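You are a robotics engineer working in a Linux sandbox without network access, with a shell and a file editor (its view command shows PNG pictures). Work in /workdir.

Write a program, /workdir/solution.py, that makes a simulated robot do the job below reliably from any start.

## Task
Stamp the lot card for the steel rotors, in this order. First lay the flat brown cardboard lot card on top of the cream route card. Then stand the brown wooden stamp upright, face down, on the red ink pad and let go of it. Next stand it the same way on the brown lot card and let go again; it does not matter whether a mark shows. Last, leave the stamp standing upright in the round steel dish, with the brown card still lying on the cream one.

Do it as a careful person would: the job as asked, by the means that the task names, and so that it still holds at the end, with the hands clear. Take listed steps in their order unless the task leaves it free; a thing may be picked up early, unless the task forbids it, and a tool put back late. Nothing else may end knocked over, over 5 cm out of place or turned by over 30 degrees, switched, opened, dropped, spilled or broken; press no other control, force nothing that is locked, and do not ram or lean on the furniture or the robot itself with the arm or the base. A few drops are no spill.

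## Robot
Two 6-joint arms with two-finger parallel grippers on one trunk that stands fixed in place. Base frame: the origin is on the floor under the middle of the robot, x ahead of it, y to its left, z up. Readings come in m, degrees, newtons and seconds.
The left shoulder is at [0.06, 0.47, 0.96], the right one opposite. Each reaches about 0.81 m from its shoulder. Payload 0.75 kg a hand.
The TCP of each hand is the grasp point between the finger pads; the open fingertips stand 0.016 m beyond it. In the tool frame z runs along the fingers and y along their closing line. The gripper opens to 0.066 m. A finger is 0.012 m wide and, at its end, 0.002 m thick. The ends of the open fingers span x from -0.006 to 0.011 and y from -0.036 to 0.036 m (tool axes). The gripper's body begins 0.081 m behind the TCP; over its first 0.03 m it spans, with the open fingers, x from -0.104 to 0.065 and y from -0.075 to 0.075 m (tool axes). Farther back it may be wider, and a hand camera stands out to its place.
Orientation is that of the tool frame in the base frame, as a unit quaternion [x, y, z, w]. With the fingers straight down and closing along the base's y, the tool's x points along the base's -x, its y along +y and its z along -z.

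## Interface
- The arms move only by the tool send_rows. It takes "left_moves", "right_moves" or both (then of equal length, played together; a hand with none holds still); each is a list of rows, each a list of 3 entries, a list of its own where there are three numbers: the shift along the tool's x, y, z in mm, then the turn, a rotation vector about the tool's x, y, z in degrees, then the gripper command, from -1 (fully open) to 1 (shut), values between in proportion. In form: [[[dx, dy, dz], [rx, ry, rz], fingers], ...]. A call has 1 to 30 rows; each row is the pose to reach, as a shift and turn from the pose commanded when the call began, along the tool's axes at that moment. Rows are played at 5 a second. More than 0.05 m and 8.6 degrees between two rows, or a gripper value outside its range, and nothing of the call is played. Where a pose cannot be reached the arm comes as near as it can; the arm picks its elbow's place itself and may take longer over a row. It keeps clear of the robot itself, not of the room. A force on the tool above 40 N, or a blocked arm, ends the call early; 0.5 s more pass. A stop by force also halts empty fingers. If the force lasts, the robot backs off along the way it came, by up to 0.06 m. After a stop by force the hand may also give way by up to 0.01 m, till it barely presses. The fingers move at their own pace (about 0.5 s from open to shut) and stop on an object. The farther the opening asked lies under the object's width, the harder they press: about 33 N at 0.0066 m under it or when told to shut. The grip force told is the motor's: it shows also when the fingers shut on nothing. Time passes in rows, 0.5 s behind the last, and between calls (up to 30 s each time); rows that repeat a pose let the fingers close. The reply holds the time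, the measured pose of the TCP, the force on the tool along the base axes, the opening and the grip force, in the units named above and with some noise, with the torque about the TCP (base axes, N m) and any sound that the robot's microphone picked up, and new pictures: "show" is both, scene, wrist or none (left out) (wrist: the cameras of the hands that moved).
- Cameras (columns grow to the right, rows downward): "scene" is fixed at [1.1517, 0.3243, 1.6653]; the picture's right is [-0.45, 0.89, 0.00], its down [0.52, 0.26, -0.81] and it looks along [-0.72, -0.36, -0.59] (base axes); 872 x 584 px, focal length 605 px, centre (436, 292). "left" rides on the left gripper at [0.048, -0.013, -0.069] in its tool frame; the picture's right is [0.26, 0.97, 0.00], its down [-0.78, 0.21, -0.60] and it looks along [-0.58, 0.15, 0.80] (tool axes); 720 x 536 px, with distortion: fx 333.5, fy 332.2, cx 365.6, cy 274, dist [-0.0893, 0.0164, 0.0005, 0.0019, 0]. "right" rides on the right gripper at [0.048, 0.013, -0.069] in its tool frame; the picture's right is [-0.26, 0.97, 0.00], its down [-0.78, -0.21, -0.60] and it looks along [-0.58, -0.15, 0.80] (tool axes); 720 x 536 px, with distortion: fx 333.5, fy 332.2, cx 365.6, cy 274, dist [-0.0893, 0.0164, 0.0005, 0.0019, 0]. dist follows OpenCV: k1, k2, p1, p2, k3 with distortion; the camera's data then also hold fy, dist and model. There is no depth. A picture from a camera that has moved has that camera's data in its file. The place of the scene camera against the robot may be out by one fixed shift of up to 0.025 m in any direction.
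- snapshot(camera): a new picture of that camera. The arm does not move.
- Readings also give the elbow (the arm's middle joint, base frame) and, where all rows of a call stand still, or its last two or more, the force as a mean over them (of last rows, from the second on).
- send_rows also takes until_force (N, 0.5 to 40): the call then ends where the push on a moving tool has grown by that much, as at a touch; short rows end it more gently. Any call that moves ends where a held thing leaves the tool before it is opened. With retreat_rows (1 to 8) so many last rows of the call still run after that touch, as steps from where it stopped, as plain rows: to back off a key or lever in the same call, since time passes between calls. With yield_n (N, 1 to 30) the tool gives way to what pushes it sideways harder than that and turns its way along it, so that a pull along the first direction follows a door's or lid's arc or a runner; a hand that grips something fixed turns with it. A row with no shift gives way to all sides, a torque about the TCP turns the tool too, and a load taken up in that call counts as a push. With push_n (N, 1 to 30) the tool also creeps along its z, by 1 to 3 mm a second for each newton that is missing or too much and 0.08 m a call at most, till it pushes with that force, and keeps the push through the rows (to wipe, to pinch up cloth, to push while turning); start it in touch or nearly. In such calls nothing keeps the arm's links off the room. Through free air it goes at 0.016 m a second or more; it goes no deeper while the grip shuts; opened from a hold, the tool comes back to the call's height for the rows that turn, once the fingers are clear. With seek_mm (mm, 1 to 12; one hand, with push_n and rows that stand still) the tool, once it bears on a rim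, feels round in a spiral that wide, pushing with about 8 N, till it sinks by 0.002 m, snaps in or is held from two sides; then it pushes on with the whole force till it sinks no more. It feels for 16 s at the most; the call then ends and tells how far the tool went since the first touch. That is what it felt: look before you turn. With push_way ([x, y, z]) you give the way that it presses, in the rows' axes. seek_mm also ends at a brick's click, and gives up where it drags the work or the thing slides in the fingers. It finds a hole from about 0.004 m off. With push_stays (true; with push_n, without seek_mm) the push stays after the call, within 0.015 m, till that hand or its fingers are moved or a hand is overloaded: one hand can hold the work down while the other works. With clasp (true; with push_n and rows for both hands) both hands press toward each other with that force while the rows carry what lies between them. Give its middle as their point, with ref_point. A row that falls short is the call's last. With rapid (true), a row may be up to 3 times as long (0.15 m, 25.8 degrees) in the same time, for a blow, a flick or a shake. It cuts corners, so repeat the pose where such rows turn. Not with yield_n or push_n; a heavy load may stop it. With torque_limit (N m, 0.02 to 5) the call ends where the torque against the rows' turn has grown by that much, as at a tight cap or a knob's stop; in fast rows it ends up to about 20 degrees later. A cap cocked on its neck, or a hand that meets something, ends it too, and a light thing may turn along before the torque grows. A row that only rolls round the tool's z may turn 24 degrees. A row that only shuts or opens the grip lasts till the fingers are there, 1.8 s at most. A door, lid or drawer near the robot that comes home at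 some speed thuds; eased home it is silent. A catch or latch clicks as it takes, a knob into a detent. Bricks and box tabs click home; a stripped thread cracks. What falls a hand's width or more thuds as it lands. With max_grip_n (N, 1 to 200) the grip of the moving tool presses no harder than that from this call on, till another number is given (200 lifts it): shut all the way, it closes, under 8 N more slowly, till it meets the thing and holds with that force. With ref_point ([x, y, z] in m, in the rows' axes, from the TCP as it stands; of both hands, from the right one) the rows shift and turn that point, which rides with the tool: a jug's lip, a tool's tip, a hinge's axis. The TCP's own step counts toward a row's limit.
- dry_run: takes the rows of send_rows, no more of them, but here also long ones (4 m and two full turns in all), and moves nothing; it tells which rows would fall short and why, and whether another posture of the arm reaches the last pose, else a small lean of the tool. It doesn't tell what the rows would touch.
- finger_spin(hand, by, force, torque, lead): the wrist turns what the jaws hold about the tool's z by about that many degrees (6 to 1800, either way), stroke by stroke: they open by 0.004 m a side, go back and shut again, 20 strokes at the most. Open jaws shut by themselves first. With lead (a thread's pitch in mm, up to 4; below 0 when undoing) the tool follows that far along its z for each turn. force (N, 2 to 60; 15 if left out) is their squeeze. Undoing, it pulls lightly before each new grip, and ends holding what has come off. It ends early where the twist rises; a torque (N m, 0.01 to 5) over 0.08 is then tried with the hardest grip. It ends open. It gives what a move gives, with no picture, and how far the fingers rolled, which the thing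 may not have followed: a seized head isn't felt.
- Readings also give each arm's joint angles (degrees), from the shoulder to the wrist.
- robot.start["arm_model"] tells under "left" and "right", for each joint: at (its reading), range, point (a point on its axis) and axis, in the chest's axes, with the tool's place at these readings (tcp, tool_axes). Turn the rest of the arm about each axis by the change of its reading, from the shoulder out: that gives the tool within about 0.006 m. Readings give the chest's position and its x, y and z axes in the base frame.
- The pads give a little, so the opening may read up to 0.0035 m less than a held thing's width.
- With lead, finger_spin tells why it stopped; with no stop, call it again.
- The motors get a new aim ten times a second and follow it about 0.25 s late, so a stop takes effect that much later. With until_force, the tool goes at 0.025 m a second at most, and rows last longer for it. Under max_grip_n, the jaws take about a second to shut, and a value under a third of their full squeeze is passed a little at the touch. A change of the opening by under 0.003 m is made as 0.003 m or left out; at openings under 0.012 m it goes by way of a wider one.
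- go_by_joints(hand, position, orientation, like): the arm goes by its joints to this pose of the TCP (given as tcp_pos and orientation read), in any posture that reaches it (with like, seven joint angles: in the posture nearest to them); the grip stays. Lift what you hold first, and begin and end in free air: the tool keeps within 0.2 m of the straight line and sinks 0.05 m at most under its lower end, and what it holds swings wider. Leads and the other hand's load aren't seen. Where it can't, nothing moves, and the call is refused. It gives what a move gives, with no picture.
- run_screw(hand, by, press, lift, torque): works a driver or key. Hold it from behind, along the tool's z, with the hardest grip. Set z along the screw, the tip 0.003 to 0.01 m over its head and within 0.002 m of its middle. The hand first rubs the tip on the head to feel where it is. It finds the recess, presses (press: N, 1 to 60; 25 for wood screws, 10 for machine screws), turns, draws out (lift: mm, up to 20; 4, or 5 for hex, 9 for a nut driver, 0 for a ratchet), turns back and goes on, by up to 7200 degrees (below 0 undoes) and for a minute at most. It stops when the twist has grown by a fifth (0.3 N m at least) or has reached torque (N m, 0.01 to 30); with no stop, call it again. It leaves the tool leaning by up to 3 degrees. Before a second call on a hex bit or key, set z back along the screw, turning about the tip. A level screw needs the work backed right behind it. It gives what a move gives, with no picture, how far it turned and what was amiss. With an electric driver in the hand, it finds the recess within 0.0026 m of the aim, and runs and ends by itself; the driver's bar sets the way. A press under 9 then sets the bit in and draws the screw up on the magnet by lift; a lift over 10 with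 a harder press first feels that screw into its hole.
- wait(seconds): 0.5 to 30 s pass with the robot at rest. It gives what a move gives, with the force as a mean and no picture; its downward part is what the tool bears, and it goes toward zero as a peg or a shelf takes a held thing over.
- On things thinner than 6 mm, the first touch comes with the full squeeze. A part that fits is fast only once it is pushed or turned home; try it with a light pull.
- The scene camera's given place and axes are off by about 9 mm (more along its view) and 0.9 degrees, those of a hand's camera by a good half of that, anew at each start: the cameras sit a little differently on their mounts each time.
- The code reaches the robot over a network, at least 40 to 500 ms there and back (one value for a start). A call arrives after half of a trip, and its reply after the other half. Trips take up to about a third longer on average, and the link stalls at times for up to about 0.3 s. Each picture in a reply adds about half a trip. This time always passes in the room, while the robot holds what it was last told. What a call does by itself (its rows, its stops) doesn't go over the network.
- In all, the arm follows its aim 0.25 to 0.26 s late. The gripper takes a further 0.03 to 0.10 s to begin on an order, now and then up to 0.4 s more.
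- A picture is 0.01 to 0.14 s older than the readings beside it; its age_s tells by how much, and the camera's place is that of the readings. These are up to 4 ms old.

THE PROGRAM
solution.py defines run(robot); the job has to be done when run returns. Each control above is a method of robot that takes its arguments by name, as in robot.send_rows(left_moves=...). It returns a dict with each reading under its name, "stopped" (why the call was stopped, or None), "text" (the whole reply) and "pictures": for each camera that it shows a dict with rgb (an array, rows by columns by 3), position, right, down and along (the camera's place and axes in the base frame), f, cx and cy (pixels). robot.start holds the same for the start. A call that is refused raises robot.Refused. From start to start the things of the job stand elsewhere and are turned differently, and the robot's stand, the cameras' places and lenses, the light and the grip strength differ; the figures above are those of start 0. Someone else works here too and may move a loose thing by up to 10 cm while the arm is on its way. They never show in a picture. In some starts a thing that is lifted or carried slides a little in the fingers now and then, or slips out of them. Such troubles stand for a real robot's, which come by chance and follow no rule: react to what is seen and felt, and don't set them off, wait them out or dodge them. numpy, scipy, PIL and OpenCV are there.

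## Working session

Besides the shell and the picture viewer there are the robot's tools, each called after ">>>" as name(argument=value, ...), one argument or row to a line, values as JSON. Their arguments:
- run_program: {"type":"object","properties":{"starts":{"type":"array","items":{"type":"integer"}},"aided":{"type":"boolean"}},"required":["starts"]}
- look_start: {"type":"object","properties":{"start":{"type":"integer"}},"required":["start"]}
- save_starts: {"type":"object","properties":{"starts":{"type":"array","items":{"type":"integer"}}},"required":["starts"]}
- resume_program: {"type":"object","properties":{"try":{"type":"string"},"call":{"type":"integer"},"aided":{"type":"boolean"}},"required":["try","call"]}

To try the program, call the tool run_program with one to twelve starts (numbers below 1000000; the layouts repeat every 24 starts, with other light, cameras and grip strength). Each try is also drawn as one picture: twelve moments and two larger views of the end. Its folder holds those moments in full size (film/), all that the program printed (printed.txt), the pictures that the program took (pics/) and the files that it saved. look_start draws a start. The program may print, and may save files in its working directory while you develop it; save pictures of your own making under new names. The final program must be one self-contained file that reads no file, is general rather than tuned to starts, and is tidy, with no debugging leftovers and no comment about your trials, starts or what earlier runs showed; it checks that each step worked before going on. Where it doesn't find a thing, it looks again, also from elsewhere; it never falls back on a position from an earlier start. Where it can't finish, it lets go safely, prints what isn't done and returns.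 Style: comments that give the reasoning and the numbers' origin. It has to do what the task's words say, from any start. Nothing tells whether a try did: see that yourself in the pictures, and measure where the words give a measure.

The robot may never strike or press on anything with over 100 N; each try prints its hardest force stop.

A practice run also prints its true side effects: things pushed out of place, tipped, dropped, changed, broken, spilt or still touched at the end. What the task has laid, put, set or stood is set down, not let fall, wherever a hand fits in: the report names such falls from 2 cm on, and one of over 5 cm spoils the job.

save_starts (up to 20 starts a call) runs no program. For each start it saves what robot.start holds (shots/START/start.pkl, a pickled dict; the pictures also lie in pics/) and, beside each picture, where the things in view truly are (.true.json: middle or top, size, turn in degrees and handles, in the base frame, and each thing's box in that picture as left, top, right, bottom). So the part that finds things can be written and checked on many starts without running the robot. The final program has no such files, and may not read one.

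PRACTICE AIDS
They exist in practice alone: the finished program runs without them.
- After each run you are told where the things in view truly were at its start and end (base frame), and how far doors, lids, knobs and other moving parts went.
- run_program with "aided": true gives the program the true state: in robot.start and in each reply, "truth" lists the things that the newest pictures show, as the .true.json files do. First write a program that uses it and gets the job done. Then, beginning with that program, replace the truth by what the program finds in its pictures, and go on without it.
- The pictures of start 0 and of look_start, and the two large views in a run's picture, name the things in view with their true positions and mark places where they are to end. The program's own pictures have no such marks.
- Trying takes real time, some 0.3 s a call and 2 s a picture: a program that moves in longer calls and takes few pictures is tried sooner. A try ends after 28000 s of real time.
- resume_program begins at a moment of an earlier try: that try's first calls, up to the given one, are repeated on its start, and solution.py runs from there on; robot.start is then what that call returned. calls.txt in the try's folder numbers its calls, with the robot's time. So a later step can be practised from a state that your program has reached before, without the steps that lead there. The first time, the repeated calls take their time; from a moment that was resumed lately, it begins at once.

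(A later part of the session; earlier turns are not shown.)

View /workdir/pics/m.png

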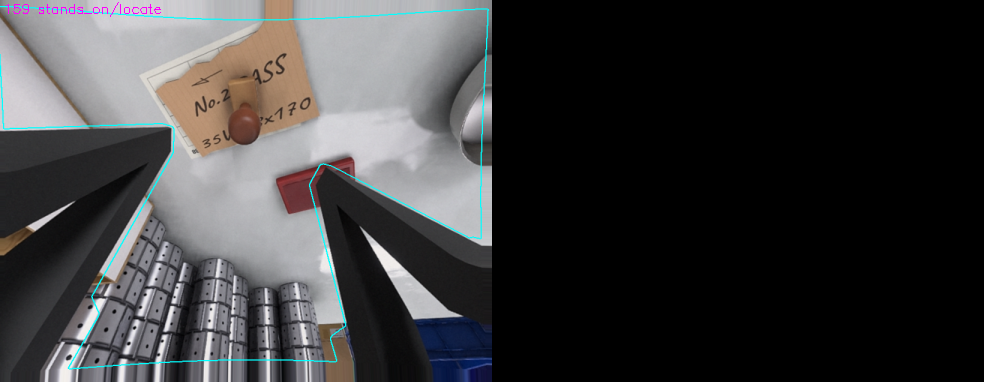

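```bash
cd /workdir && ls && wc -l src/*.py && cat src/a_head.py src/b_arm.py src/c_view.py
```

```text
S.py
chk.py
col.py
dev.py
dl.py
dr.py
e1.py
e10.py
e11.py
e12.py
e13.py
e14.py
e2.py
e3.py
e4.py
e5.py
e6.py
e7.py
e8.py
e9.py
ed.py
fing.py
fric.py
fric2.py
kin.py
meas.py
mk.sh
mont.py
ortho.py
pics
plan0.py
plt.py
pnp.py
runs
sh.py
shots
solution.py
src
src_018
src_021
src_027
src_033
start0
survey.py
t1.py
t10.py
t11.py
t12.py
t13.py
t14.py
t15.py
t16.py
t17.py
t18.py
t19.py
t2.py
t3.py
t4.py
t5.py
t6.py
t7.py
t8.py
t9.py
td.py
tt.py
v1.py
v10.py
v11.py
v12.py
v2.py
v3.py
v4.py
v5.py
v6.py
v7.py
v8.py
v9.py
xlib.py
   62 src/a_head.py
  110 src/b_arm.py
  125 src/c_view.py
  277 src/d_find.py
  152 src/e_hand.py
  275 src/f_card.py
  212 src/g_stamp.py
   27 src/h_run.py
 1240 total
"""Lay the lot card on the route card, ink the stamp, stamp the card, put the stamp in the dish."""
import copy
import itertools
from collections import namedtuple

import cv2
import numpy as np
from scipy.ndimage import binary_fill_holes, map_coordinates
from scipy.optimize import least_squares, minimize
from scipy.spatial.transform import Rotation

# Heights over the floor (m), measured in the pictures.
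TABLE = 0.800
ROTOR_TOP = 1.018       # five rotors of 0.0436 m on the table
UP = np.array([0.0, 0.0, 1.0])


class Trouble(Exception):
    """A step cannot be finished."""


def turn(vector):
    """Rotation matrix of a rotation vector in radians."""
    return cv2.Rodrigues(np.asarray(vector, float))[0]


def spin(degrees):
    """Rotation about the vertical."""
    return turn(np.radians(degrees) * UP)


def rotvec(matrix):
    return Rotation.from_matrix(matrix).as_rotvec()


def way(heading):
    """Level unit vector, heading in degrees from the base's x toward its y."""
    return spin(heading)[:, 0]


def heading_of(vector):
    return np.degrees(np.arctan2(vector[1], vector[0]))


def wrap(degrees, period=360.0):
    return (degrees + period / 2) % period - period / 2


def gap(a, b):
    """Distance of two points as seen from above."""
    return np.hypot(a[0] - b[0], a[1] - b[1])


def at_height(point, z):
    return np.array([point[0], point[1], z])


def tool_frame(heading, pitch, roll=0.0):
    """Tool axes with the fingers along a heading and pitched down; at roll 0 they close level."""
    return spin(heading) @ turn([0, np.radians(90 + pitch), 0]) @ spin(roll)


# ---------------------------------------------------------------------------------- the arms

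UPPER_ARM, FOREARM, HAND = 0.3058, 0.300, 0.200     # lengths between the axes of arm_model
FULL_OPENING = 0.066
# Joint limits of arm_model less a margin, with the shoulder and elbow counted from the straight
# arm (11.2 degrees off their readings). The elbow stays bent: from about 25 degrees down, the
# joints' friction alone reads as the 40 N that stop a move.
JOINT_MIN = np.array([-165, -85, 33, -165, 12, -165])
JOINT_MAX = np.array([165, 77, 155, 165, 122, 165])
LEAST_ELBOW = 28.0


class Arm:
    """One arm, moved in the poses that it reads and with its joints' lag made up for."""

    def __init__(self, robot, side):
        self.robot, self.side = robot, side
        self.shoulder = np.add(robot.start["chest position"],
                               robot.start["arm_model"][side]["point"][1])
        self.q = None
        self.read(robot.start)
        self.lag = np.zeros(6)          # commanded less measured joint angles
        self.opening = FULL_OPENING     # as commanded

    def read(self, reply):
        self.p = np.array(reply[self.side + "_tcp_pos"])
        self.R = Rotation.from_quat(reply[self.side + "_orientation"]).as_matrix()
        self.width = reply[self.side + "_gripper_width"]
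        self.q = self.joints(self.p, self.R)

    def joints(self, p, R, least_elbow=0.0):
        """Joint angles for a tool pose, elbow up; a pose out of reach is drawn toward the shoulder."""
        wrist = p - HAND * R[:, 2] - self.shoulder
        cosine = (wrist @ wrist - UPPER_ARM ** 2 - FOREARM ** 2) / (2 * UPPER_ARM * FOREARM)
        elbow = np.arccos(np.clip(cosine, -1, np.cos(np.radians(least_elbow))))
        lean = (np.arctan2(np.hypot(wrist[0], wrist[1]), wrist[2])
                - np.arctan2(FOREARM * np.sin(elbow), UPPER_ARM + FOREARM * np.cos(elbow)))
        swing = np.arctan2(wrist[1], wrist[0])
        W = (turn([0, 0, swing]) @ turn([0, lean + elbow, 0])).T @ R
        return np.degrees([swing, lean, elbow, np.arctan2(W[1, 2], W[0, 2]),
                           np.arccos(np.clip(W[2, 2], -1, 1)), np.arctan2(W[2, 1], -W[2, 0])])

    def pose(self, q):
        upper = spin(q[0]) @ turn([0, np.radians(q[1]), 0])
        fore = upper @ turn([0, np.radians(q[2]), 0])
        R = fore @ spin(q[3]) @ turn([0, np.radians(q[4]), 0]) @ spin(q[5])
        return self.shoulder + UPPER_ARM * upper[:, 2] + FOREARM * fore[:, 2] + HAND * R[:, 2], R

    def reaches(self, p, R):
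        q = self.joints(p, R)
        return bool(np.all(q > JOINT_MIN) and np.all(q < JOINT_MAX))

    @staticmethod
    def lag_band(q):
        """How far each joint trails its command going backward and forward (degrees, measured
        in free air). The shoulder's friction and sag grow with the wrist's distance."""
        out = (UPPER_ARM * np.sin(np.radians(q[1])) + FOREARM * np.sin(np.radians(q[1] + q[2])))
        return (np.array([-0.2, 0.2 - 5.2 * out, -0.65, -0.15, -0.35, -0.25]),
                np.array([0.2, 1.05 - 2.0 * out, 0.65, 0.15, 0.35, 0.25]))

    def play(self, path, touching=False, fixed_lag=None):
        """Pass through (position, axes, opening) samples, one a row. False if a stop ended it."""
        while path:
            q, lag = self.q, self.lag
            start = last = self.pose(q + lag)
            rows = []
            while path and len(rows) < 28:
                (p, R, self.opening), path = path[0], path[1:]
                goal = self.joints(p, R, LEAST_ELBOW)
                # A joint that turns back crosses its whole band within 0.4 degrees of travel.
                low, high = self.lag_band(goal) if fixed_lag is None else (fixed_lag, fixed_lag)
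                q, lag = goal, np.clip(lag + wrap(goal - q) * (high - low) / 0.4, low, high)
                aim = self.pose(q + lag)
                # Crossing the band can make a row too long for send_rows; it is then split.
                shift, twist = aim[0] - last[0], rotvec(last[1].T @ aim[1])
                parts = 1 + int(max(np.linalg.norm(shift) / 0.049, np.linalg.norm(twist) / 0.149))
                for k in np.arange(1, parts + 1) / parts:
                    rows.append([(1000 * start[1].T @ (last[0] + k * shift - start[0])).tolist(),
                                 np.degrees(rotvec(start[1].T @ last[1] @ turn(k * twist))).tolist(),
                                 float(1 - 2 * self.opening / FULL_OPENING)])
                last = aim
            reply = self.robot.send_rows(**{self.side + "_moves": rows})
            before = self.q
            self.read(reply)
            if reply["stopped"]:
                self.lag = np.zeros(6)      # a stop sets the command to the measured pose
                return False
            self.lag = wrap(q + lag - self.q)
            if not touching:
                # A joint that has slid freely stands at its band's edge, whatever was reckoned.
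                slid = np.abs(wrap(self.q - before)) > 0.5
                self.lag = np.where(slid, lag, np.clip(self.lag, *self.lag_band(self.q)))
        return True

    def line(self, p, R, opening, step, start=None):
        """Samples on the straight way to a pose, at most a step and 6 degrees apart."""
        p0, R0 = start or (self.p, self.R)
        twist = rotvec(R0.T @ R)
        n = 1 + int(max(np.linalg.norm(p - p0) / step, np.degrees(np.linalg.norm(twist)) / 6))
        return [(p0 + k * (p - p0), R0 @ turn(k * twist), opening) for k in np.arange(1, n + 1) / n]

    def move(self, p, R=None, opening=None, step=0.015):
        """Go straight to a pose. False if the hand did not get there."""
        return self.play(self.line(p, self.R if R is None else R,
                                   self.opening if opening is None else opening, step)) and self.at(p)

    def at(self, p):
        return np.linalg.norm(self.p - p) < 0.02    # in free air it ends within 0.008 m


# ---------------------------------------------------------------------------------- pictures

def box(x, y, z):
    """Corners of a box given by its three spans."""
    return np.array([[a, b, c] for a in x for b in y for c in z], float)


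def ring(radius, z, n=24):
    angle = np.arange(n) * 2 * np.pi / n
    return np.stack([radius * np.cos(angle), radius * np.sin(angle), np.full(n, z)], 1)


def disc(radius):
    return cv2.getStructuringElement(cv2.MORPH_ELLIPSE, (2 * radius + 1, 2 * radius + 1))


def grow(mask, radius):
    """Widen a mask by so many pixels, or narrow it if they are below 0."""
    change = cv2.dilate if radius > 0 else cv2.erode
    return change(mask.astype(np.uint8), disc(abs(int(radius)))) > 0


def sample(image, pixels):
    """Bilinear values of an image at (column, row) points."""
    return map_coordinates(image, [pixels[..., 1], pixels[..., 0]], float, order=1, mode="nearest")


def edge_distance(mask):
    """Distance in pixels from the border of a mask, below 0 inside it."""
    inside = cv2.distanceTransform(mask.astype(np.uint8), cv2.DIST_L2, 5)
    outside = cv2.distanceTransform((~mask).astype(np.uint8), cv2.DIST_L2, 5)
    return cv2.GaussianBlur(np.where(mask, 0.5 - inside, outside - 0.5).clip(-200, 200), (0, 0), 1)


class View:
    """A picture freed of distortion and colour cast, with the place of its camera."""

    def __init__(self, picture, tcp):
        rgb = np.asarray(picture["rgb"], np.uint8)
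        K = np.array([[picture["f"], 0, picture["cx"]],
                      [0, picture.get("fy", picture["f"]), picture["cy"]], [0, 0, 1.0]])
        border = 50         # room for what the barrel distortion had pulled into the picture
        self.K = K + [[0, 0, border], [0, 0, border], [0, 0, 0]]
        size = (rgb.shape[1] + 2 * border, rgb.shape[0] + 2 * border)
        u, v = cv2.initUndistortRectifyMap(K, np.array(picture.get("dist", [0.0] * 5), float),
                                           None, self.K, size, cv2.CV_32FC1)
        self.rgb = cv2.remap(rgb, u, v, cv2.INTER_CUBIC, borderMode=cv2.BORDER_REPLICATE)
        self.hidden = (u < 1) | (v < 1) | (u > rgb.shape[1] - 2) | (v > rgb.shape[0] - 2)
        self.origin = np.array(picture["position"], float)
        self.axes = np.array([picture["right"], picture["down"], picture["along"]], float).T
        self.tcp, self.lean, self.rise = tcp, np.eye(3), 0.0

        # Colour as log(red / green) and log(green / blue), which the brightness leaves alone.
        # Table, steel and fingers are grey and fill most of any picture, so they give the cast.
        smooth = cv2.GaussianBlur(self.rgb.astype(np.float32), (0, 0), 1.0)
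        self.bright = smooth.max(2)
        colour = -np.diff(np.log(smooth + 4), axis=2)
        greys, cast = colour[(self.bright > 40) & (self.bright < 250)][::20], np.zeros(2)
        for within in (0.3, 0.15, 0.08):
            near = greys[np.linalg.norm(greys - cast, axis=1) < within]
            cast = np.median(near, 0) if len(near) else cast
        self.red, self.yellow = np.moveaxis(colour - cast, 2, 0)
        self.hue = np.degrees(np.arctan2(self.yellow, self.red))
        self.strength = np.hypot(self.red, self.yellow) * (self.bright > 25)

    def corrected(self, tilt, rise):
        """The same picture from a hand that is truly tilted about its TCP and higher."""
        view = copy.copy(self)
        view.lean, view.rise = turn([tilt[0], tilt[1], 0]), rise
        view.origin = self.tcp + view.lean @ (self.origin - self.tcp) + rise * UP
        view.axes = view.lean @ self.axes
        return view

    def without(self, parts):
        """The same picture with these parts, and 7 pixels round them, counted as hidden."""
        view = copy.copy(self)
        view.hidden = self.hidden | grow(self.draw(parts), 7)
        return view

    def depths(self, points):
        return (points - self.origin) @ self.axes[:, 2]

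    def pixels(self, points):
        local = (points - self.origin) @ self.axes
        return (local[..., :2] / np.maximum(local[..., 2:], 1e-3) * np.diag(self.K)[:2]
                + self.K[:2, 2])

    def shows(self, points):
        """Which of the points lie in the picture and are not hidden by the hand."""
        pixels = self.pixels(points)
        return (self.depths(points) > 0.01) & (map_coordinates(
            self.hidden, [pixels[..., 1], pixels[..., 0]], order=0, cval=True) == 0)

    def plan(self, image, level):
        """An image of this view laid out on a level grid; also where the grid can be seen."""
        pixels = self.pixels(level).astype(np.float32)
        return cv2.remap(image.astype(np.float32), pixels, None, cv2.INTER_LINEAR), self.shows(level)

    def outlines(self, parts):
        """The outline of each part: a flat polygon as it is, a solid by its convex hull."""
        return [part if np.linalg.matrix_rank(part - part[0], 1e-6) < 3 else
                part[cv2.convexHull(self.pixels(part).astype(np.float32), returnPoints=False)[:, 0]]
                for part in parts]

    def draw(self, parts):
        mask = np.zeros(self.hidden.shape, np.uint8)
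        for outline in self.outlines(parts):
            corners = np.round(16 * self.pixels(outline).clip(-1e4, 1e4)).astype(np.int32)
            cv2.fillPoly(mask, [corners], 1, shift=4)
        return mask > 0

    def contour(self, parts, anywhere=False):
        """Points 3 pixels apart on the parts' common silhouette, where it can be seen."""
        points = []
        for outline in self.outlines(parts):
            closed = np.vstack([outline, outline[:1]])
            pixels = self.pixels(closed).clip(-2e3, 2e3)
            length = np.r_[0, np.cumsum(np.linalg.norm(np.diff(pixels, axis=0), axis=1))]
            steps = np.arange(0, length[-1], 3.0)
            points.append(np.stack([np.interp(steps, length, c) for c in closed.T], 1))
        points = np.vstack(points)
        inner = grow(self.draw(parts), -2).astype(np.float32)
        return points[(self.shows(points) | anywhere) & (sample(inner, self.pixels(points)) < 0.5)]
```

```bash
cd /workdir && cat src/d_find.py src/e_hand.py
```

```text
# ---------------------------------------------------------------------------------- the things

# Shapes in metres, measured in close pictures. Each has its origin in the middle of its foot and
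# its x along its long side.
CARD_THICKNESS, PAD_HEIGHT, DISH_HEIGHT = 0.003, 0.014, 0.042
CARD_OUTLINE = np.array([       # the long side toward -y is torn
    [-0.074, 0.048], [-0.048, 0.048], [-0.020, 0.0435], [0.073, 0.0425], [0.0745, -0.043],
    [0.060, -0.0445], [0.045, -0.0425], [0.026, -0.0465], [0.013, -0.044], [-0.006, -0.047],
    [-0.020, -0.045], [-0.036, -0.047], [-0.050, -0.053], [-0.067, -0.0545], [-0.067, -0.028],
    [-0.070, -0.016], [-0.0685, 0.007]])
CARD = [np.c_[CARD_OUTLINE, np.full(len(CARD_OUTLINE), CARD_THICKNESS)]]
PAD = [box([-0.05, 0.05], [-0.035, 0.035], [0, PAD_HEIGHT])]
PAD_OUTLINE = PAD[0][[0, 2, 6, 4], :2]
KNOB_RADIUS, KNOB_HEIGHT = 0.0137, 0.056     # the knob is widest here
KNOB_RINGS = [(0.0065, 0.040), (0.0108, 0.047), (0.0138, 0.054), (0.0124, 0.066), (0.0062, 0.070)]
HANDLE = [np.vstack([ring(r, z) for r, z in KNOB_RINGS]),
          np.vstack([ring(0.0054, 0.0175), ring(0.0064, 0.040)])]
STAMP_HULL = HANDLE + [np.vstack([ring(0.028, 0), ring(0.028, 0.019)])]     # however it is turned
DISH_RIM, DISH_FLOOR, ROTOR_RADIUS, BORE_RADIUS = 0.074, 0.066, 0.0405, 0.012     # radii
ROUTE_OUTLINE = np.array([[-0.07, -0.05], [-0.07, 0.05], [0.07, 0.05], [0.07, -0.05]])
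# The route card's print as (x from, x to, y from, y to, darkness): heading, steps, entries.
ROUTE_ROWS = 0.026 - 0.0123 * np.arange(6)
ROUTE_PRINT = ([(-0.064, 0.001, 0.0365, 0.0435, 1.0), (0.009, 0.065, 0.0375, 0.0425, 1.0)]
               + [(-0.063, -0.018, y - 0.0025, y + 0.0025, 0.7) for y in ROUTE_ROWS]
               + [(-0.007, 0.014, y - 0.0025, y + 0.0025, 0.5) for y in ROUTE_ROWS[:5]])

# A thing that was found: the middle of its foot, its turn in degrees, how sure that is (0 to 1),
# and the view as corrected by it.
Found = namedtuple("Found", "p yaw score view")


def placed(shape, p, yaw):
    return [part @ spin(yaw).T + p for part in shape]


def depth_in(outline, thing, point):
    """How far a point lies inside a thing's outline, as seen from above."""
    local = 1000 * (at_height(point, 0) - thing.p) @ spin(thing.yaw)
    return cv2.pointPolygonTest(np.float32(1000 * outline), (local[0], local[1]), True) / 1000


def level_grid(centre, half, z, cell):
    """Points of a level grid round a centre; rows run along x and columns along y."""
    x, y = (c + np.arange(-int(h / cell), int(h / cell) + 1) * cell
            for c, h in zip(centre[:2], np.broadcast_to(half, 2)))
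    return np.stack(np.broadcast_arrays(x[:, None], y, z), -1)


def correlate(image, kernel):
    return cv2.filter2D(image.astype(np.float32), -1, kernel.astype(np.float32),
                        borderType=cv2.BORDER_CONSTANT)


def scan(view, image, patterns, centre, half, z, yaws, cell=0.004):
    """Where flat patterns, each a list of (polygon, value) pairs, together best match an image
    laid out at height z. Only what can be seen is compared; the less, the less a match counts."""
    radius = max(np.linalg.norm(polygon, axis=1).max() for polygon, _ in patterns[0]) + 0.012
    grid, n = level_grid(centre, np.add(half, radius), z, cell), int(radius / cell)
    plan, seen = view.plan(image, grid)
    plan, inside = plan * seen, disc(n)
    count = np.maximum(correlate(seen, inside), 1)
    total = correlate(plan, inside)
    spread = np.maximum(correlate(plan ** 2, inside) - total ** 2 / count, 0) + 1e-3 * count

    def match(pattern, yaw):
        fine = np.zeros((4 * (2 * n + 1),) * 2, np.float32)
        for polygon, value in pattern:
            corners = (polygon @ spin(yaw)[:2, :2].T / cell + n + 0.5) * 4 - 0.5
            cv2.fillPoly(fine, [np.round(corners[:, ::-1]).astype(np.int32)], value)
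        kernel = cv2.GaussianBlur(cv2.resize(fine, inside.shape, interpolation=cv2.INTER_AREA),
                                  (0, 0), 0.8) * inside
        weight = correlate(seen, kernel)
        own = np.maximum(correlate(seen, kernel ** 2) - weight ** 2 / count, 1e-3)
        return ((correlate(plan, kernel) - total * weight / count) / np.sqrt(spread * own)
                * np.sqrt(np.maximum(weight, 0) / kernel.sum()))[n:-n, n:-n]

    best = Found(centre, 0.0, -1.0, view)
    for yaw in yaws:
        score = np.mean([match(pattern, yaw) for pattern in patterns], 0)
        row, column = np.unravel_index(score.argmax(), score.shape)
        if score[row, column] > best.score:
            best = Found(grid[n + row, n + column], float(yaw), float(score[row, column]), view)
    return best


def fit(view, shape, mask, p, yaw, tilt_error=3.0, height_error=0.01):
    """Fit a shape that stands at a known height to the border of a mask.

    The hand's true tilt and height are fitted with it, held near their readings by the errors
    expected of them. The score is the share of the outline that lies on the border, times the
    share of the inside that the mask fills. It drops where less than 70 % of the outline can be
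    seen, or where the fit is far from what was expected."""
    edge, z = edge_distance(mask), p[2]
    unit = np.array([0.03, 0.03, 20.0, np.radians(tilt_error), np.radians(tilt_error), height_error])
    first = np.array([p[0], p[1], yaw, 0, 0, 0])

    def state(x):
        x = first + x * unit
        return np.array([x[0], x[1], z]), x[2], view.corrected(x[3:5], x[5])

    def misfit(x, points, soft):
        p, yaw, seen = state(x)
        off = sample(edge, seen.pixels(points @ spin(yaw).T + p)) / soft
        # Far-off points lose their pull. Neighbours share their errors, so that the whole
        # outline counts as about 36 measurements.
        return np.r_[np.sign(off) * np.sqrt(np.log1p(off ** 2) * 36 / len(off)), x]

    x = np.zeros(6)
    for soft in (6.0, 2.5, 1.0, 1.0):
        p, yaw, seen = state(x)
        points = seen.contour(placed(shape, p, yaw))
        if len(points) < 12:
            return Found(p, yaw, 0.0, view)
        x = least_squares(misfit, x, args=((points - p) @ spin(yaw), soft), max_nfev=15).x
    p, yaw, seen = state(x)
    parts = placed(shape, p, yaw)
    points, inside = seen.contour(parts), seen.draw(parts) & ~view.hidden
    if len(points) < 12 or not inside.any():
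        return Found(p, yaw, 0.0, view)
    on_border = np.mean(np.abs(sample(edge, seen.pixels(points))) < 1.5 + len(points) / 150)
    in_sight = min(1.0, len(points) / len(seen.contour(parts, anywhere=True)) / 0.7)
    likely = np.exp(-0.5 * max(np.abs(x).max() - 2.5, 0) ** 2)
    return Found(p, yaw, float(on_border * mask[inside].mean() * in_sight * likely), seen)


def coloured(view, hues, strength):
    """Pixels within a span of hues, with specks taken off and holes (writing, glints) filled."""
    mask = (view.hue > hues[0]) & (view.hue < hues[1]) & (view.strength > strength)
    return binary_fill_holes(grow(grow(mask, -1), 1))


# Hues and strengths in all lights: pad -3 degrees and 0.86, knob 17 to 33 and 0.47, lot card 49
# (up to 83 where it is overexposed) and 0.30, stamp block and boxes 50 to 56 and 0.45.
def card_mask(view):
    mask = (view.hue > 36) & (view.hue < 100) & (view.strength > 0.17) & (view.yellow < 0.32)
    return binary_fill_holes(grow(grow(grow(mask, 1), -3), 2))


def find_slab(view, shape, outline, mask, centre, half, z, yaw, flips, errors):
    """A flat thing lying at height z, turned about as told or in any way. A part of a rectangle
    also matches it crosswise, so the best match of that kind is fitted too."""
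    def rough(yaws):
        return scan(view, mask, [[(outline, 1.0)]], centre, half, z + shape[0][:, 2].mean(), yaws)

    first = rough(range(0, 180, 10) if yaw is None else yaw + np.arange(-15, 16, 5))
    if first.score < 0.35:
        return None
    starts = [first] if yaw is not None else [first, rough(first.yaw + np.arange(50, 131, 10))]
    found = max((fit(view, shape, mask, at_height(start.p, z), start.yaw + flip, **errors)
                 for start in starts for flip in flips), key=lambda f: f.score)
    return found if found.score > 0.5 else None


def find_card(view, centre, half, z, yaw=None, **errors):
    flips = (0, 180) if yaw is None else (0,)
    return find_slab(view, CARD, CARD_OUTLINE, card_mask(view), centre, half, z, yaw, flips, errors)


def find_pad(view, centre, half, yaw=None, **errors):
    mask = coloured(view, (-20, 9), 0.25)
    return find_slab(view, PAD, PAD_OUTLINE, mask, centre, half, TABLE, yaw, (0,), errors)


def find_stamp(view, centre, half, z, **errors):
    """The stamp standing upright at height z, by its red-brown handle."""
    # On the pad, the blur between the red and the yellow block forms a ring of the handle's hue.
    mask = grow(grow(coloured(view, (9, 38), 0.2) & ((view.hue < 42) | (view.strength < 0.25)), -2), 2)
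    # The knob is the thickest part of the handle, so the deepest point of each patch is tried.
    depth = cv2.distanceTransform((mask & ~view.hidden).astype(np.uint8), cv2.DIST_L2, 5)
    count, labels = cv2.connectedComponents((depth > 3).astype(np.uint8))
    fits = []
    for label in range(1, count):
        row, column = np.unravel_index((depth * (labels == label)).argmax(), depth.shape)
        ray = view.axes @ np.linalg.solve(view.K, [column, row, 1.0])
        by_size = KNOB_RADIUS * view.K[0, 0] / depth[row, column]
        by_height = (z + KNOB_HEIGHT - view.origin[2]) / min(ray[2], -0.01)
        if abs((by_size - by_height) * ray[2]) > 0.02 + 0.35 * by_size:
            continue
        # From afar the height tells the distance best, from near by the size.
        for knob in (view.origin + distance * ray for distance in (by_size, by_height)):
            if np.all(np.abs(knob[:2] - centre[:2]) < half):
                fits.append(fit(view, HANDLE, mask, at_height(knob, z), 0.0, **errors))
    found = max(fits, key=lambda f: f.score, default=None)
    return found if found and found.score > 0.5 else None


def find_route_card(view, centre, half):
    """The cream card can be as white as the table, so it is found by the layout of its print."""
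    grey = cv2.GaussianBlur(view.rgb.astype(np.float32).mean(2), (0, 0), 0.7)
    stroke = 0.003 * view.K[0, 0] / max(view.origin[2] - TABLE, 0.1)    # pixels, at the most
    paper = cv2.morphologyEx(grey, cv2.MORPH_CLOSE, disc(int(stroke) + 1))
    ink = cv2.GaussianBlur((1 - grey / (paper + 1)).clip(0, 0.4), (0, 0), 0.6 * stroke)
    # Dark and coloured things have fine dark lines of their own.
    bare = copy.copy(view)
    other = (paper < 0.55 * np.percentile(paper[~view.hidden], 85)) | (view.strength > 0.24)
    bare.hidden = view.hidden | grow(grow(other, -2), 6)
    # Any dark line passes for the heading, so the rows under it also have to match by themselves.
    whole = [(np.array([[a, c], [b, c], [b, d], [a, d]]), v) for a, b, c, d, v in ROUTE_PRINT]
    patterns = [whole, whole[2:]]
    rough = scan(bare, 8 * ink, patterns, centre, half, TABLE, range(0, 360, 8), 0.003)
    found = scan(bare, 8 * ink, patterns, rough.p, 0.015, TABLE, rough.yaw + np.arange(-8, 9, 2), 0.002)
    return found if found.score > 0.42 else None


def find_dish(view, centre, half, tilt_error=3.0, height_error=0.01):
    """Bare steel has no colour of its own; the dish is found by the circles of rim and floor."""
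    grey = np.log(view.bright + 4)
    slope = np.gradient(grey, axis=1) + 1j * np.gradient(grey, axis=0)
    # Doubled angles make a dark and a bright side of an edge count alike.
    power = cv2.GaussianBlur(np.abs(slope).astype(np.float32) ** 2, (0, 0), 2) + 0.012 ** 2
    edges = slope ** 2 / power * ~grow(view.hidden, 2)
    coarse, fine = ([cv2.GaussianBlur(np.float32(part), (0, 0), blur) for part in (edges.real, edges.imag)]
                    for blur in (3.0, 1.2))
    circles = np.array([ring(DISH_RIM, DISH_HEIGHT, 60), ring(DISH_FLOOR, 0.004, 60)])

    def match(seen, spots, field):
        """How well edges run along the circles. The floor shows only through the rim."""
        points = spots[..., None, None, :] + circles
        pixels = seen.pixels(points)
        along = (np.roll(pixels, 1, -2) - np.roll(pixels, -1, -2)) @ [1, 1j]
        across = -along ** 2 / (np.abs(along) ** 2 + 1e-9)
        value = sample(field[0], pixels) * across.real + sample(field[1], pixels) * across.imag
        sight = seen.origin - points
        through = circles + sight * (DISH_HEIGHT - circles[..., 2:]) / sight[..., 2:]
        shown = seen.shows(points) & (np.hypot(through[..., 0], through[..., 1]) < DISH_RIM + 1e-4)
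        return (value * shown).sum((-1, -2)) / np.maximum(shown.sum((-1, -2)), 50)

    def best_spot(seen, p, half, cell):
        spots = level_grid(p, half, TABLE, cell).reshape(-1, 3)
        scores = match(seen, spots, coarse)
        return scores.max(), spots[scores.argmax()]

    def state(x):
        """The hand's errors, and a shift from where the rough find then comes to lie."""
        seen = view.corrected(np.radians(tilt_error) * x[:2], height_error * x[2])
        line = seen.lean @ (rough + 0.02 * UP - view.origin)
        p = seen.origin + line * (TABLE + 0.02 - seen.origin[2]) / line[2]
        return seen, at_height(p[:2] + 0.005 * x[3:], TABLE)

    def doubt(x):
        return 0.004 * x[:3] @ x[:3]

    rough, starts = best_spot(view, centre, half, 0.006)[1], []
    for errors in itertools.product(range(-2, 3), range(-2, 3), range(-1, 2)):
        x = np.r_[errors, 0.0, 0.0]
        seen, p = state(x)
        score, spot = best_spot(seen, p, 0.016, 0.004)
        starts.append((score - 0.5 * doubt(x), np.r_[errors, (spot - p)[:2] / 0.005]))
    x = max(starts, key=lambda start: start[0])[1]
    best = minimize(lambda x: doubt(x) - match(*state(x), fine), x, method="Nelder-Mead",
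                    options={"initial_simplex": x + 0.4 * np.eye(6, 5), "xatol": 0.05, "fatol": 1e-3})
    seen, p = state(best.x)
    return Found(p, 0.0, min(-best.fun, 1.0), seen) if -best.fun > 0.55 else None


def find_rotors(view, centre, half):
    """Middles of the rotor tops: a dark bore with bright steel on every side of it."""
    cell, n = 0.002, 18
    x, y = np.mgrid[-n:n + 1, -n:n + 1] * cell
    grid = level_grid(centre, np.add(half, n * cell), ROTOR_TOP, cell)
    plan, seen = view.plan(np.log(view.bright + 10), grid)

    def mean(patch):
        count = correlate(seen, patch)
        return np.where(count > 0.5 * patch.sum(), correlate(plan * seen, patch) / (count + 1e-6), np.nan)

    # The gaps between the stacks are dark too, but they run out in dark lines, so the darkest of
    # 16 sectors is compared. Gaps then reach a contrast of 0.4, near bores 0.6 to 2.
    radius, sector = np.hypot(x, y), np.floor(np.arctan2(y, x) * 8 / np.pi) % 16
    face = (radius > BORE_RADIUS + 0.004) & (radius < BORE_RADIUS + 0.012)
    sides = np.array([mean(face & (sector == k)) for k in range(16)])
    bore = mean(radius < BORE_RADIUS - 0.001)
    contrast = np.where(np.isnan(sides).sum(0) < 5, np.fmin.reduce(sides) - bore, 0)
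    contrast = cv2.GaussianBlur(np.nan_to_num(contrast), (0, 0), 1)
    return grid[(contrast > 0.55) & (contrast >= cv2.dilate(contrast, disc(int(0.06 / cell))))]


# ---------------------------------------------------------------------------------- the hands

OVER_ROTORS = ROTOR_TOP + 0.09      # TCP height at which the hand clears everything
FINGERTIP = 0.016       # beyond the TCP
# Line of sight from the camera, in tool axes, into the half of the picture that has no fingers.
CLEAR_SIGHT = np.array([-0.25, 0.0, 0.97])
CAMERA = np.array([0.048, 0.0, -0.069])


def finger_shapes(opening, length):
    """Both fingers from their tips back, in tool axes; the wedge was fitted to their pictures."""
    return [np.vstack([box([-0.0034, 0.0062], side * (opening / 2 + np.array([0, 0.003])), [FINGERTIP]),
                       box([-0.0034 - 0.174 * length, 0.0062 + 0.213 * length],
                           side * (opening / 2 + np.array([0, 0.003 + 0.377 * length])),
                           [FINGERTIP - length])]) for side in (-1, 1)]


# Points of the open gripper in tool axes, as the other hand's camera measured it: fingers, rail,
# motor housing, camera stalk and wrist, each by its corners and the points midway between them.
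GRIPPER = np.vstack([(part[:, None] + part).reshape(-1, 3) / 2 for part in (
    finger_shapes(FULL_OPENING, 0.097) + [box([-0.035, 0.035], [-0.075, 0.075], [-0.11, -0.081]),
                                          box([-0.115, -0.035], [-0.025, 0.025], [-0.14, -0.09]),
                                          box([0.03, 0.065], [-0.035, 0.035], [-0.11, -0.06]),
                                          box([-0.035, 0.035], [-0.035, 0.035], [-0.23, -0.11])])])


class Hand(Arm):
    """An arm with its gripper and camera."""

    def __init__(self, robot, side):
        super().__init__(robot, side)
        self.mount = np.zeros(3)    # true less given place of the camera, in tool axes
        self.brightest = None
        self.held = []              # shape of what the fingers hold, in tool axes
        self.rest = np.array([0.30, 0.96 * self.shoulder[1], 1.17])     # clear of everything
        self.other, self.parked = None, False

    def look(self):
        return self.view(self.robot.snapshot(camera=self.side))

    def view(self, reply):
        """The view in a reply, with the fingers and what they hold marked as hidden."""
        view = View(reply["pictures"][self.side], self.p)
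        view.origin = view.origin + self.R @ self.mount
        knuckles = [box([-0.022, 0.024], side * (self.width / 2 + np.array([0, 0.04])),
                        [-0.075, -0.04]) for side in (-1, 1)]
        parts = finger_shapes(self.width, 0.075) + knuckles + self.held
        return view.without([self.p + part @ self.R.T for part in parts])

    def calibrate(self, view):
        """Find the camera's place on its mount from the open fingertips in a new view.

        What has stayed dark in all such views so far is finger, whatever lay behind it."""
        light = view.bright / np.percentile(view.bright, 90)
        self.brightest = light if self.brightest is None else np.maximum(self.brightest, light)
        edge = edge_distance(self.brightest < 0.62)
        fingers = [self.p + part @ self.R.T for part in finger_shapes(self.width, 0.05)]
        points = view.contour(fingers, anywhere=True)
        points = points[(points - self.p) @ self.R[:, 2] > -0.006]

        def misfit(mount):
            return sample(edge, view.pixels(points - ((mount - self.mount) @ self.R.T)[..., None, :]))

        steps = np.arange(-0.012, 0.0121, 0.002)    # three times the mounts' scatter
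        tries = np.stack(np.meshgrid(steps, steps, steps), -1).reshape(-1, 3)
        first = tries[np.minimum(np.abs(misfit(tries)), 10).mean(1).argmin()]
        best = least_squares(misfit, first, x_scale=0.003, loss="cauchy")
        if np.median(np.abs(best.fun)) < 1.5:
            self.mount = best.x

    def bearing(self, point):
        """The heading from the shoulder to a point, along which the arm reaches farthest."""
        return heading_of(point - self.shoulder)

    def vantage(self, point, distance, pitch, heading, sight=CLEAR_SIGHT):
        """A pose that shows a point from so far, at this pitch or the steepest one in reach."""
        for pitch in np.arange(pitch, 34, -5):
            R = tool_frame(heading, pitch)
            p = point - R @ (CAMERA + distance * sight)
            if self.reaches(p, R):
                break
        return p, R

    def travel(self, p, R, height, opening=None):
        """Go up to a height, across and down to a pose. False if the hand did not get there.
        The arms work over the same ground, so the other one makes way first."""
        self.parked = p is self.rest
        if not (self.parked or self.other.parked):
            self.other.park()
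        opening = self.opening if opening is None else opening
        path, start = [], (self.p, self.R)
        for goal in ((at_height(self.p, max(self.p[2], height)), self.R),
                     (at_height(p, max(p[2], height)), R), (p, R)):
            if np.linalg.norm(goal[0] - start[0]) > 0.002 or goal[1] is not start[1]:
                path, start = path + self.line(*goal, opening, 0.02, start), goal
        return self.play(path) and self.at(p)

    def park(self):
        self.travel(self.rest, tool_frame(0, 90), OVER_ROTORS)

    def survey(self, p, heading, pitch):
        """The view from a pose high over everything."""
        self.travel(np.array(p), tool_frame(heading, pitch), min(p[2], OVER_ROTORS),
                    None if self.held else FULL_OPENING)
        view = self.look()
        if not self.held:
            self.calibrate(view)
        return view

    def set_fingers(self, opening, rows):
        """Open or shut over so many rows and stand till the fingers are there. Commanded to the
        middle of their friction, the joints neither creep nor spring when a load comes off."""
        widths = list(np.linspace(self.width, opening, rows + 1)[1:]) + [opening] * 3
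        return self.play([(self.p, self.R, width) for width in widths], touching=True,
                         fixed_lag=np.mean(self.lag_band(self.q), 0))

    def touch_down(self, p, R, doubt, press=0.0035):
        """Lower the hand onto something that it should meet at p, give or take the doubt.
        Gives the height at which the touch began, or None.

        The force readings are mostly friction, so a touch is told by the hand staying behind its
        aim by the press. 3.5 mm mean about 4 N; a joint that sticks can feign up to 4.5 mm."""
        if not self.move(p + doubt * UP, R, step=0.008):
            return None
        top, R, lag = self.p, self.R, self.lag
        least, free = 0.0, top[2]
        for z in np.arange(top[2] - 0.003, p[2] - doubt - 0.015, -0.003):
            if not self.play([(at_height(top, z), R, self.opening)], touching=True, fixed_lag=lag):
                return None
            least = min(least, self.p[2] - z)
            if self.p[2] - z < least + 0.001:
                free = self.p[2]
            elif self.p[2] - z > least + press:
                return max(min(free, self.p[2] + 0.008), self.p[2])
        return None

    def let_go(self):
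        """Open, and draw the fingers back along themselves."""
        self.set_fingers(FULL_OPENING, rows=8)
        self.held = []
        self.move(self.p - 0.04 * self.R[:, 2], step=0.008)
        self.move(self.p - 0.04 * self.R[:, 2] + 0.03 * UP)

    def put_down(self):
        """Lower what is still held straight down till it touches something, and let it go."""
        if self.held and self.width > 0.0007:
            doubt = (self.p[2] - TABLE - 0.03) / 2
            self.touch_down(self.p - doubt * UP, self.R, doubt, press=0.0065)
        if self.held:
            self.let_go()
```

```bash
cd /workdir && cat src/f_card.py
```

```text
# ---------------------------------------------------------------------------------- the lot card

CARD_HALF_WIDTH = 0.045
PINCH_DEPTH = 0.012     # of the TCP inside the card's edge
LAY_PITCH = 70.0        # any flatter, and the open gripper's rail would come near the table
# Poses (position, heading, pitch) from which the right hand's camera sweeps the table and the rotors.
ROUTE_SWEEP = [((0.33, -0.14, 1.10), 0, 90), ((0.33, -0.05, 1.10), 20, 75), ((0.42, -0.14, 1.11), 10, 78),
               ((0.28, -0.20, 1.11), 30, 90), ((0.38, 0.02, 1.10), 40, 60)]
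TABLE_PART = np.array([0.38, -0.08]), (0.16, 0.24)      # middle and half size of what that covers
ROTOR_SWEEP = [((0.48, -0.37, 1.20), 0, 55), ((0.48, -0.24, 1.20), 15, 55), ((0.48, -0.52, 1.20), -5, 55),
               ((0.56, -0.37, 1.22), 5, 45)]


class CardWork:
    """The lot card cannot be pinched off the rotors where it lies. It is dragged until it juts
    out over their front row, taken by its faces, and lowered onto the route card."""

    def __init__(self, hand):
        self.hand = hand
        self.rotors = np.empty((0, 3))
        self.route = None       # the route card as last seen

    def seek_route_card(self):
        for pose in ROUTE_SWEEP:
            self.route = find_route_card(self.hand.survey(*pose), *TABLE_PART)
            if self.route:
                return
        raise Trouble("the route card was not found")

    def seek_on_rotors(self):
        for pose in ROTOR_SWEEP:
            # From so far a fit cannot tell the hand's tilt.
            card = find_card(self.hand.survey(*pose), np.array([0.7, -0.37]), (0.2, 0.3), ROTOR_TOP,
                             tilt_error=1)
            if card:
                return card
        return None

    def study(self, guess):
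        """Look at the card on the rotors and at the rotors in front of it."""
        hand, heading = self.hand, self.hand.bearing(guess)
        hand.travel(*hand.vantage(guess - 0.06 * way(heading), 0.28, 65, heading), OVER_ROTORS,
                    FULL_OPENING)
        card = find_card(hand.look(), guess, 0.16, ROTOR_TOP)
        if card:
            # Rotors that the card now covers are kept, shifted as those are that both views show.
            seen = find_rotors(card.view, card.p, (0.2, 0.25))
            shifts = seen[:, None] - self.rotors
            same = np.linalg.norm(shifts, axis=2) < 0.03
            shift = np.median(shifts[same], 0) if same.any() else 0
            rotors = np.vstack([seen, self.rotors[~same.any(0)] + shift])
            # They stand in rows along y; a find outside any row is a shadow between the stacks.
            self.rotors = rotors[(np.abs(rotors[:, :1] - rotors[:, 0]) < 0.02).sum(1) > 2]
        return card

    def notches(self):
        """Between neighbours of the front row: the middle of their common tangent, over which
        the card would tip, and the level direction from there into the stack."""
        front = sorted((r for r in self.rotors if not any(
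            other[0] < r[0] - 0.03 and abs(other[1] - r[1]) < 0.07 for other in self.rotors)),
            key=lambda r: r[1])
        for a, b in zip(front, front[1:]):
            inward = way(heading_of(b - a) - 90)
            if 1.7 < gap(a, b) / ROTOR_RADIUS < 2.5 and inward[0] > 0.8:
                yield (a + b) / 2 - ROTOR_RADIUS * inward, inward

    def facing(self, card):
        """The heading square to the card's long sides that lies nearest to the one the wrist
        likes: level fingers have to point well to the right of the arm's own direction."""
        liked = self.hand.bearing(card.p) - 40
        return liked + wrap(card.yaw + 90 - liked, 180)

    def pinch_pose(self, centre, heading, room):
        """Where level fingers can take a card by its near side and keep so much room from the
        rotors: (position, offset along the side), or None."""
        R = tool_frame(heading, 2, -90)
        for offset in (0.0, -0.01, 0.01, -0.02, 0.02):
            p = centre - (CARD_HALF_WIDTH - PINCH_DEPTH) * way(heading) + offset * way(heading + 90)
            low = GRIPPER[GRIPPER[:, 1] > -0.01] @ R.T + p
            if (np.linalg.norm((low[:, None] - self.rotors)[..., :2], axis=2).min() > ROTOR_RADIUS + room
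                    and all(self.hand.reaches(p - back * way(heading) + up * UP, R)
                            for back, up in ((0, 0), (0.06, 0), (0.08, 0.09)))):
                return p, offset
        return None

    def plan_drag(self, card):
        """The least shift and twist after which the card can be pinched. Its middle stays
        14 mm behind the tipping line, which is three times the error of finding either."""
        plans = [(tangent + 0.014 * inward - card.p, twist)
                 for tangent, inward in self.notches() for twist in range(-90, 91, 10)]
        plans.sort(key=lambda plan: np.linalg.norm(plan[0]) + 0.004 * abs(plan[1]))
        for shift, twist in plans:
            if self.pinch_pose(card.p + shift, self.facing(card) + twist, 0.014):
                return shift, twist
        raise Trouble("no place at the rotors' front where the lot card could be taken")

    def drag(self, card, shift, twist):
        """Set both fingertips on the card, which follows their rubber, and move them."""
        hand, heading = self.hand, self.hand.bearing(card.p)
        tip = np.array([0.006, 0, FINGERTIP])
        # Behind the middle the fingers cannot tip the card; nearer points serve to reach it.
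        # Under 45 degrees the camera's stalk would touch.
        for ahead, pitch in ((0.010, 55), (0.010, 50), (-0.005, 50), (-0.02, 50), (-0.03, 45)):
            R = tool_frame(heading, pitch)
            offset = ahead * way(heading) + CARD_THICKNESS * UP - R @ tip
            if hand.reaches(card.p + offset + 0.01 * way(heading) + 0.02 * UP, R):
                break
        else:
            raise Trouble("the lot card is out of reach")
        hand.travel(card.p + offset - 0.11 * R[:, 2] - 0.02 * way(heading), R, OVER_ROTORS, 0.04)
        near = find_card(hand.look(), card.p, 0.06, ROTOR_TOP)
        if near is None or gap(near.p, card.p) > 0.035:
            return
        p = near.p + offset - near.view.rise * UP
        hand.move(p + 0.03 * UP, R)
        if hand.touch_down(p, R, 0.012):
            # In short strokes, since the height that the arm reads changes with its posture.
            # The card turns with the fingers only while it slides, so a twist gets 60 mm of way.
            strokes = 1 + int(max(np.linalg.norm(shift) / 0.03, abs(twist) / 5))
            detour = max(0.06 - np.linalg.norm(shift), 0) / 2 * way(0) * bool(twist)
            for k in np.arange(1, strokes + 1) / strokes:
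                depth = hand.p[2] - 0.007
                goal = at_height(p + k * shift + np.sin(np.pi * k) * detour, depth)
                if not hand.play(hand.line(goal, spin(k * twist) @ R, 0.04, 0.004,
                                           (at_height(hand.p, depth), hand.R)), touching=True):
                    break
        hand.move(hand.p + 0.04 * UP, step=0.008)

    def pinch(self, card, p, offset):
        """Take the jutting card by its faces. Gives its middle in tool axes and its turn about
        the tool's y, or None."""
        hand, facing = self.hand, self.facing(card)
        ahead, left = way(facing), way(facing + 90)
        # Heading first and pitch second keeps the wrist away from its straight posture.
        hand.travel(p - 0.07 * ahead + 0.12 * UP, tool_frame(facing, 55, -90), OVER_ROTORS, FULL_OPENING)
        # The hand is off in another way in this posture, so it is aimed anew, from the flattest
        # poses that show the whole card beside the fingers.
        for back, side, up, pitch in ((0.10, -0.035, 0.10, 30), (0.12, -0.045, 0.085, 23), (0.10, -0.02, 0.11, 35)):
            hand.move(p - back * ahead + (side - offset) * left + up * UP, tool_frame(facing, pitch, -90))
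            seen = find_card(hand.look(), card.p, 0.05, ROTOR_TOP, card.yaw, tilt_error=5)
            if seen and seen.score > 0.75:
                break
        else:
            return None
        # The card's seeming turn tells the error of the hand's heading.
        skew = wrap(card.yaw - seen.yaw)
        error = spin(skew) @ seen.view.lean
        centre = hand.p + spin(skew) @ (seen.p - hand.p) + (CARD_THICKNESS / 2 - seen.view.rise) * UP
        # A little high, the lower finger lifts the card; low, the upper one would tip it.
        p = centre - (CARD_HALF_WIDTH - PINCH_DEPTH) * ahead + offset * left + 0.003 * UP
        for askew in np.linspace(0, skew, 5):
            R = error.T @ tool_frame(facing + askew, 0, -90)
            if hand.reaches(p, R) and hand.reaches(p - 0.06 * ahead, R):
                break
        hand.move(p - 0.06 * ahead + 0.06 * UP, R)
        # In stages, so that a finger which meets a rotor pushes no farther.
        if hand.move(p - 0.06 * ahead, R) and all(
                hand.move(stage, R, step=0.006) and gap(hand.p, stage) < 0.01
                for stage in p - np.outer([0.03, 0.015, 0], ahead)):
            hand.set_fingers(0.0, rows=8)
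            if self.holding():
                return (centre - hand.p) @ (error @ hand.R) * [1, 0, 1], np.radians(askew)
            hand.set_fingers(FULL_OPENING, rows=4)
        hand.move(p - 0.07 * ahead, R, step=0.008)
        hand.move(p - 0.07 * ahead + 0.12 * UP, R)
        return None

    def holding(self):
        return self.hand.width > 0.0007     # the 3 mm card reads about 2 mm, empty fingers 0

    def lay_pose(self, middle, skew):
        """The pose in which the held card's far edge stands on that of the route card."""
        route = self.route
        heading = float(np.clip(wrap(route.yaw + 90 - 10, 180) + 10, -15, 45))
        R = tool_frame(heading, LAY_PITCH, -90)
        edge = route.p + (CARD_HALF_WIDTH - 0.010) * way(heading)   # it slides on as it is laid
        turned = R @ turn([0, -skew, 0])
        return edge - CARD_HALF_WIDTH * R[:, 2] - turned @ middle, turned, heading

    def lay(self, middle, skew):
        """Carry the card to the route card and lay it down. False if it did not get there."""
        hand = self.hand
        hand.held = [box([-0.08, 0.08], [-0.004, 0.004], [-0.05, 0.05]) + middle]
        # Level, and just high enough for the lower finger, until past the rotors' end; only there
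        # is the card swung down.
        over = hand.p + [0.01, 0, 0.035]
        past = np.array([over[0], max(over[1], self.route.p[1] - 0.10), over[2]])
        hand.move(at_height(hand.p, over[2]), step=0.006)
        hand.move(over)
        hand.move(past)
        for attempt in range(3):
            p, R, heading = self.lay_pose(middle, skew)
            if not (self.holding() and hand.travel(p + 0.10 * UP, R, hand.p[2])):
                continue
            seen = find_route_card(hand.look(), self.route.p, 0.14)
            self.route = seen or self.route
            if seen and gap(self.lay_pose(middle, skew)[0], p) < 0.02:
                break
            if not seen and attempt == 0:
                self.seek_route_card()
        p, R, heading = self.lay_pose(middle, skew)
        if not (self.holding() and hand.move(p + 0.04 * UP, R)):
            hand.put_down()
            return False
        touch = hand.touch_down(p, R, 0.015) or p[2]
        # The card leans back onto the lower finger as that opens, to asin(33 / 90) = 21 degrees
        # under its pitch. Its near edge is then lowered on the circle about the far one till the
        # fingertip is 10 mm over the table, and slides down the finger as that is drawn back.
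        # The height that was felt and the one that was reckoned are about equally sure.
        p, ahead = at_height(hand.p, (touch + p[2]) / 2), way(heading)
        hand.set_fingers(FULL_OPENING, rows=12)
        hand.held = []
        hand.move(p - 0.022 * ahead - 0.036 * UP, R, step=0.004)
        hand.move(p - 0.047 * ahead - 0.036 * UP, R, step=0.002)
        hand.move(p - 0.050 * ahead + 0.08 * UP, R, step=0.01)
        return True

    def take_from_rotors(self):
        """Drag the card until it can be pinched, and pinch it. Gives the grip, or None."""
        card = None
        for _ in range(10):
            card = card or self.seek_on_rotors()
            if card is None:
                return None
            card = self.study(card.p)
            if card is None or not len(self.rotors):
                card = None
                continue
            pose = self.pinch_pose(card.p, self.facing(card), 0.010)
            if pose:
                grip = self.pinch(card, *pose)
                if grip:
                    return grip
                continue
            # A long drag stops 25 mm short, to be looked at again before the edge. The card turns
            # by about half of what the hand does.
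            shift, twist = self.plan_drag(card)
            length = np.linalg.norm(shift)
            shift = shift * (1 - 0.025 / length if length > 0.05 else 1)
            self.drag(card, shift, np.clip(2 * twist, -30, 30))
            card = card._replace(p=card.p + shift)
        raise Trouble("the lot card could not be taken from the rotors")

    def seek_on_table(self):
        """The lot card if it lies on the table. The route card is seen anew if enough of it shows."""
        hand, guess = self.hand, self.route.p
        for pose in ROUTE_SWEEP:
            hand.travel(*hand.vantage(guess, 0.25, 85, 30), OVER_ROTORS, FULL_OPENING)
            card = find_card(hand.look(), guess, 0.2, TABLE)
            if card:
                view = card.view.without(placed(CARD, card.p, card.yaw))
                self.route = find_route_card(view, self.route.p, 0.14) or self.route
                return card
            card = find_card(hand.survey(*pose), *TABLE_PART, TABLE, tilt_error=1)
            guess = card.p if card else guess
        return None

    def check(self):
        """Make sure that the lot card's middle lies over the route card. Sliding it there is no
        remedy: the route card clings to it more than to the table and would go along."""
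        card = self.seek_on_table()
        if card is None:
            raise Trouble("the lot card was not found")
        if depth_in(ROUTE_OUTLINE, self.route, card.p) < 0:
            raise Trouble("the lot card lies beside the route card")

    def cover_route_card(self):
        """Lay the lot card on the route card; if it slips back onto the rotors, take it again."""
        self.seek_route_card()
        for _ in range(3):
            grip = self.take_from_rotors()
            if grip is None or self.lay(*grip):
                break
        self.check()
```

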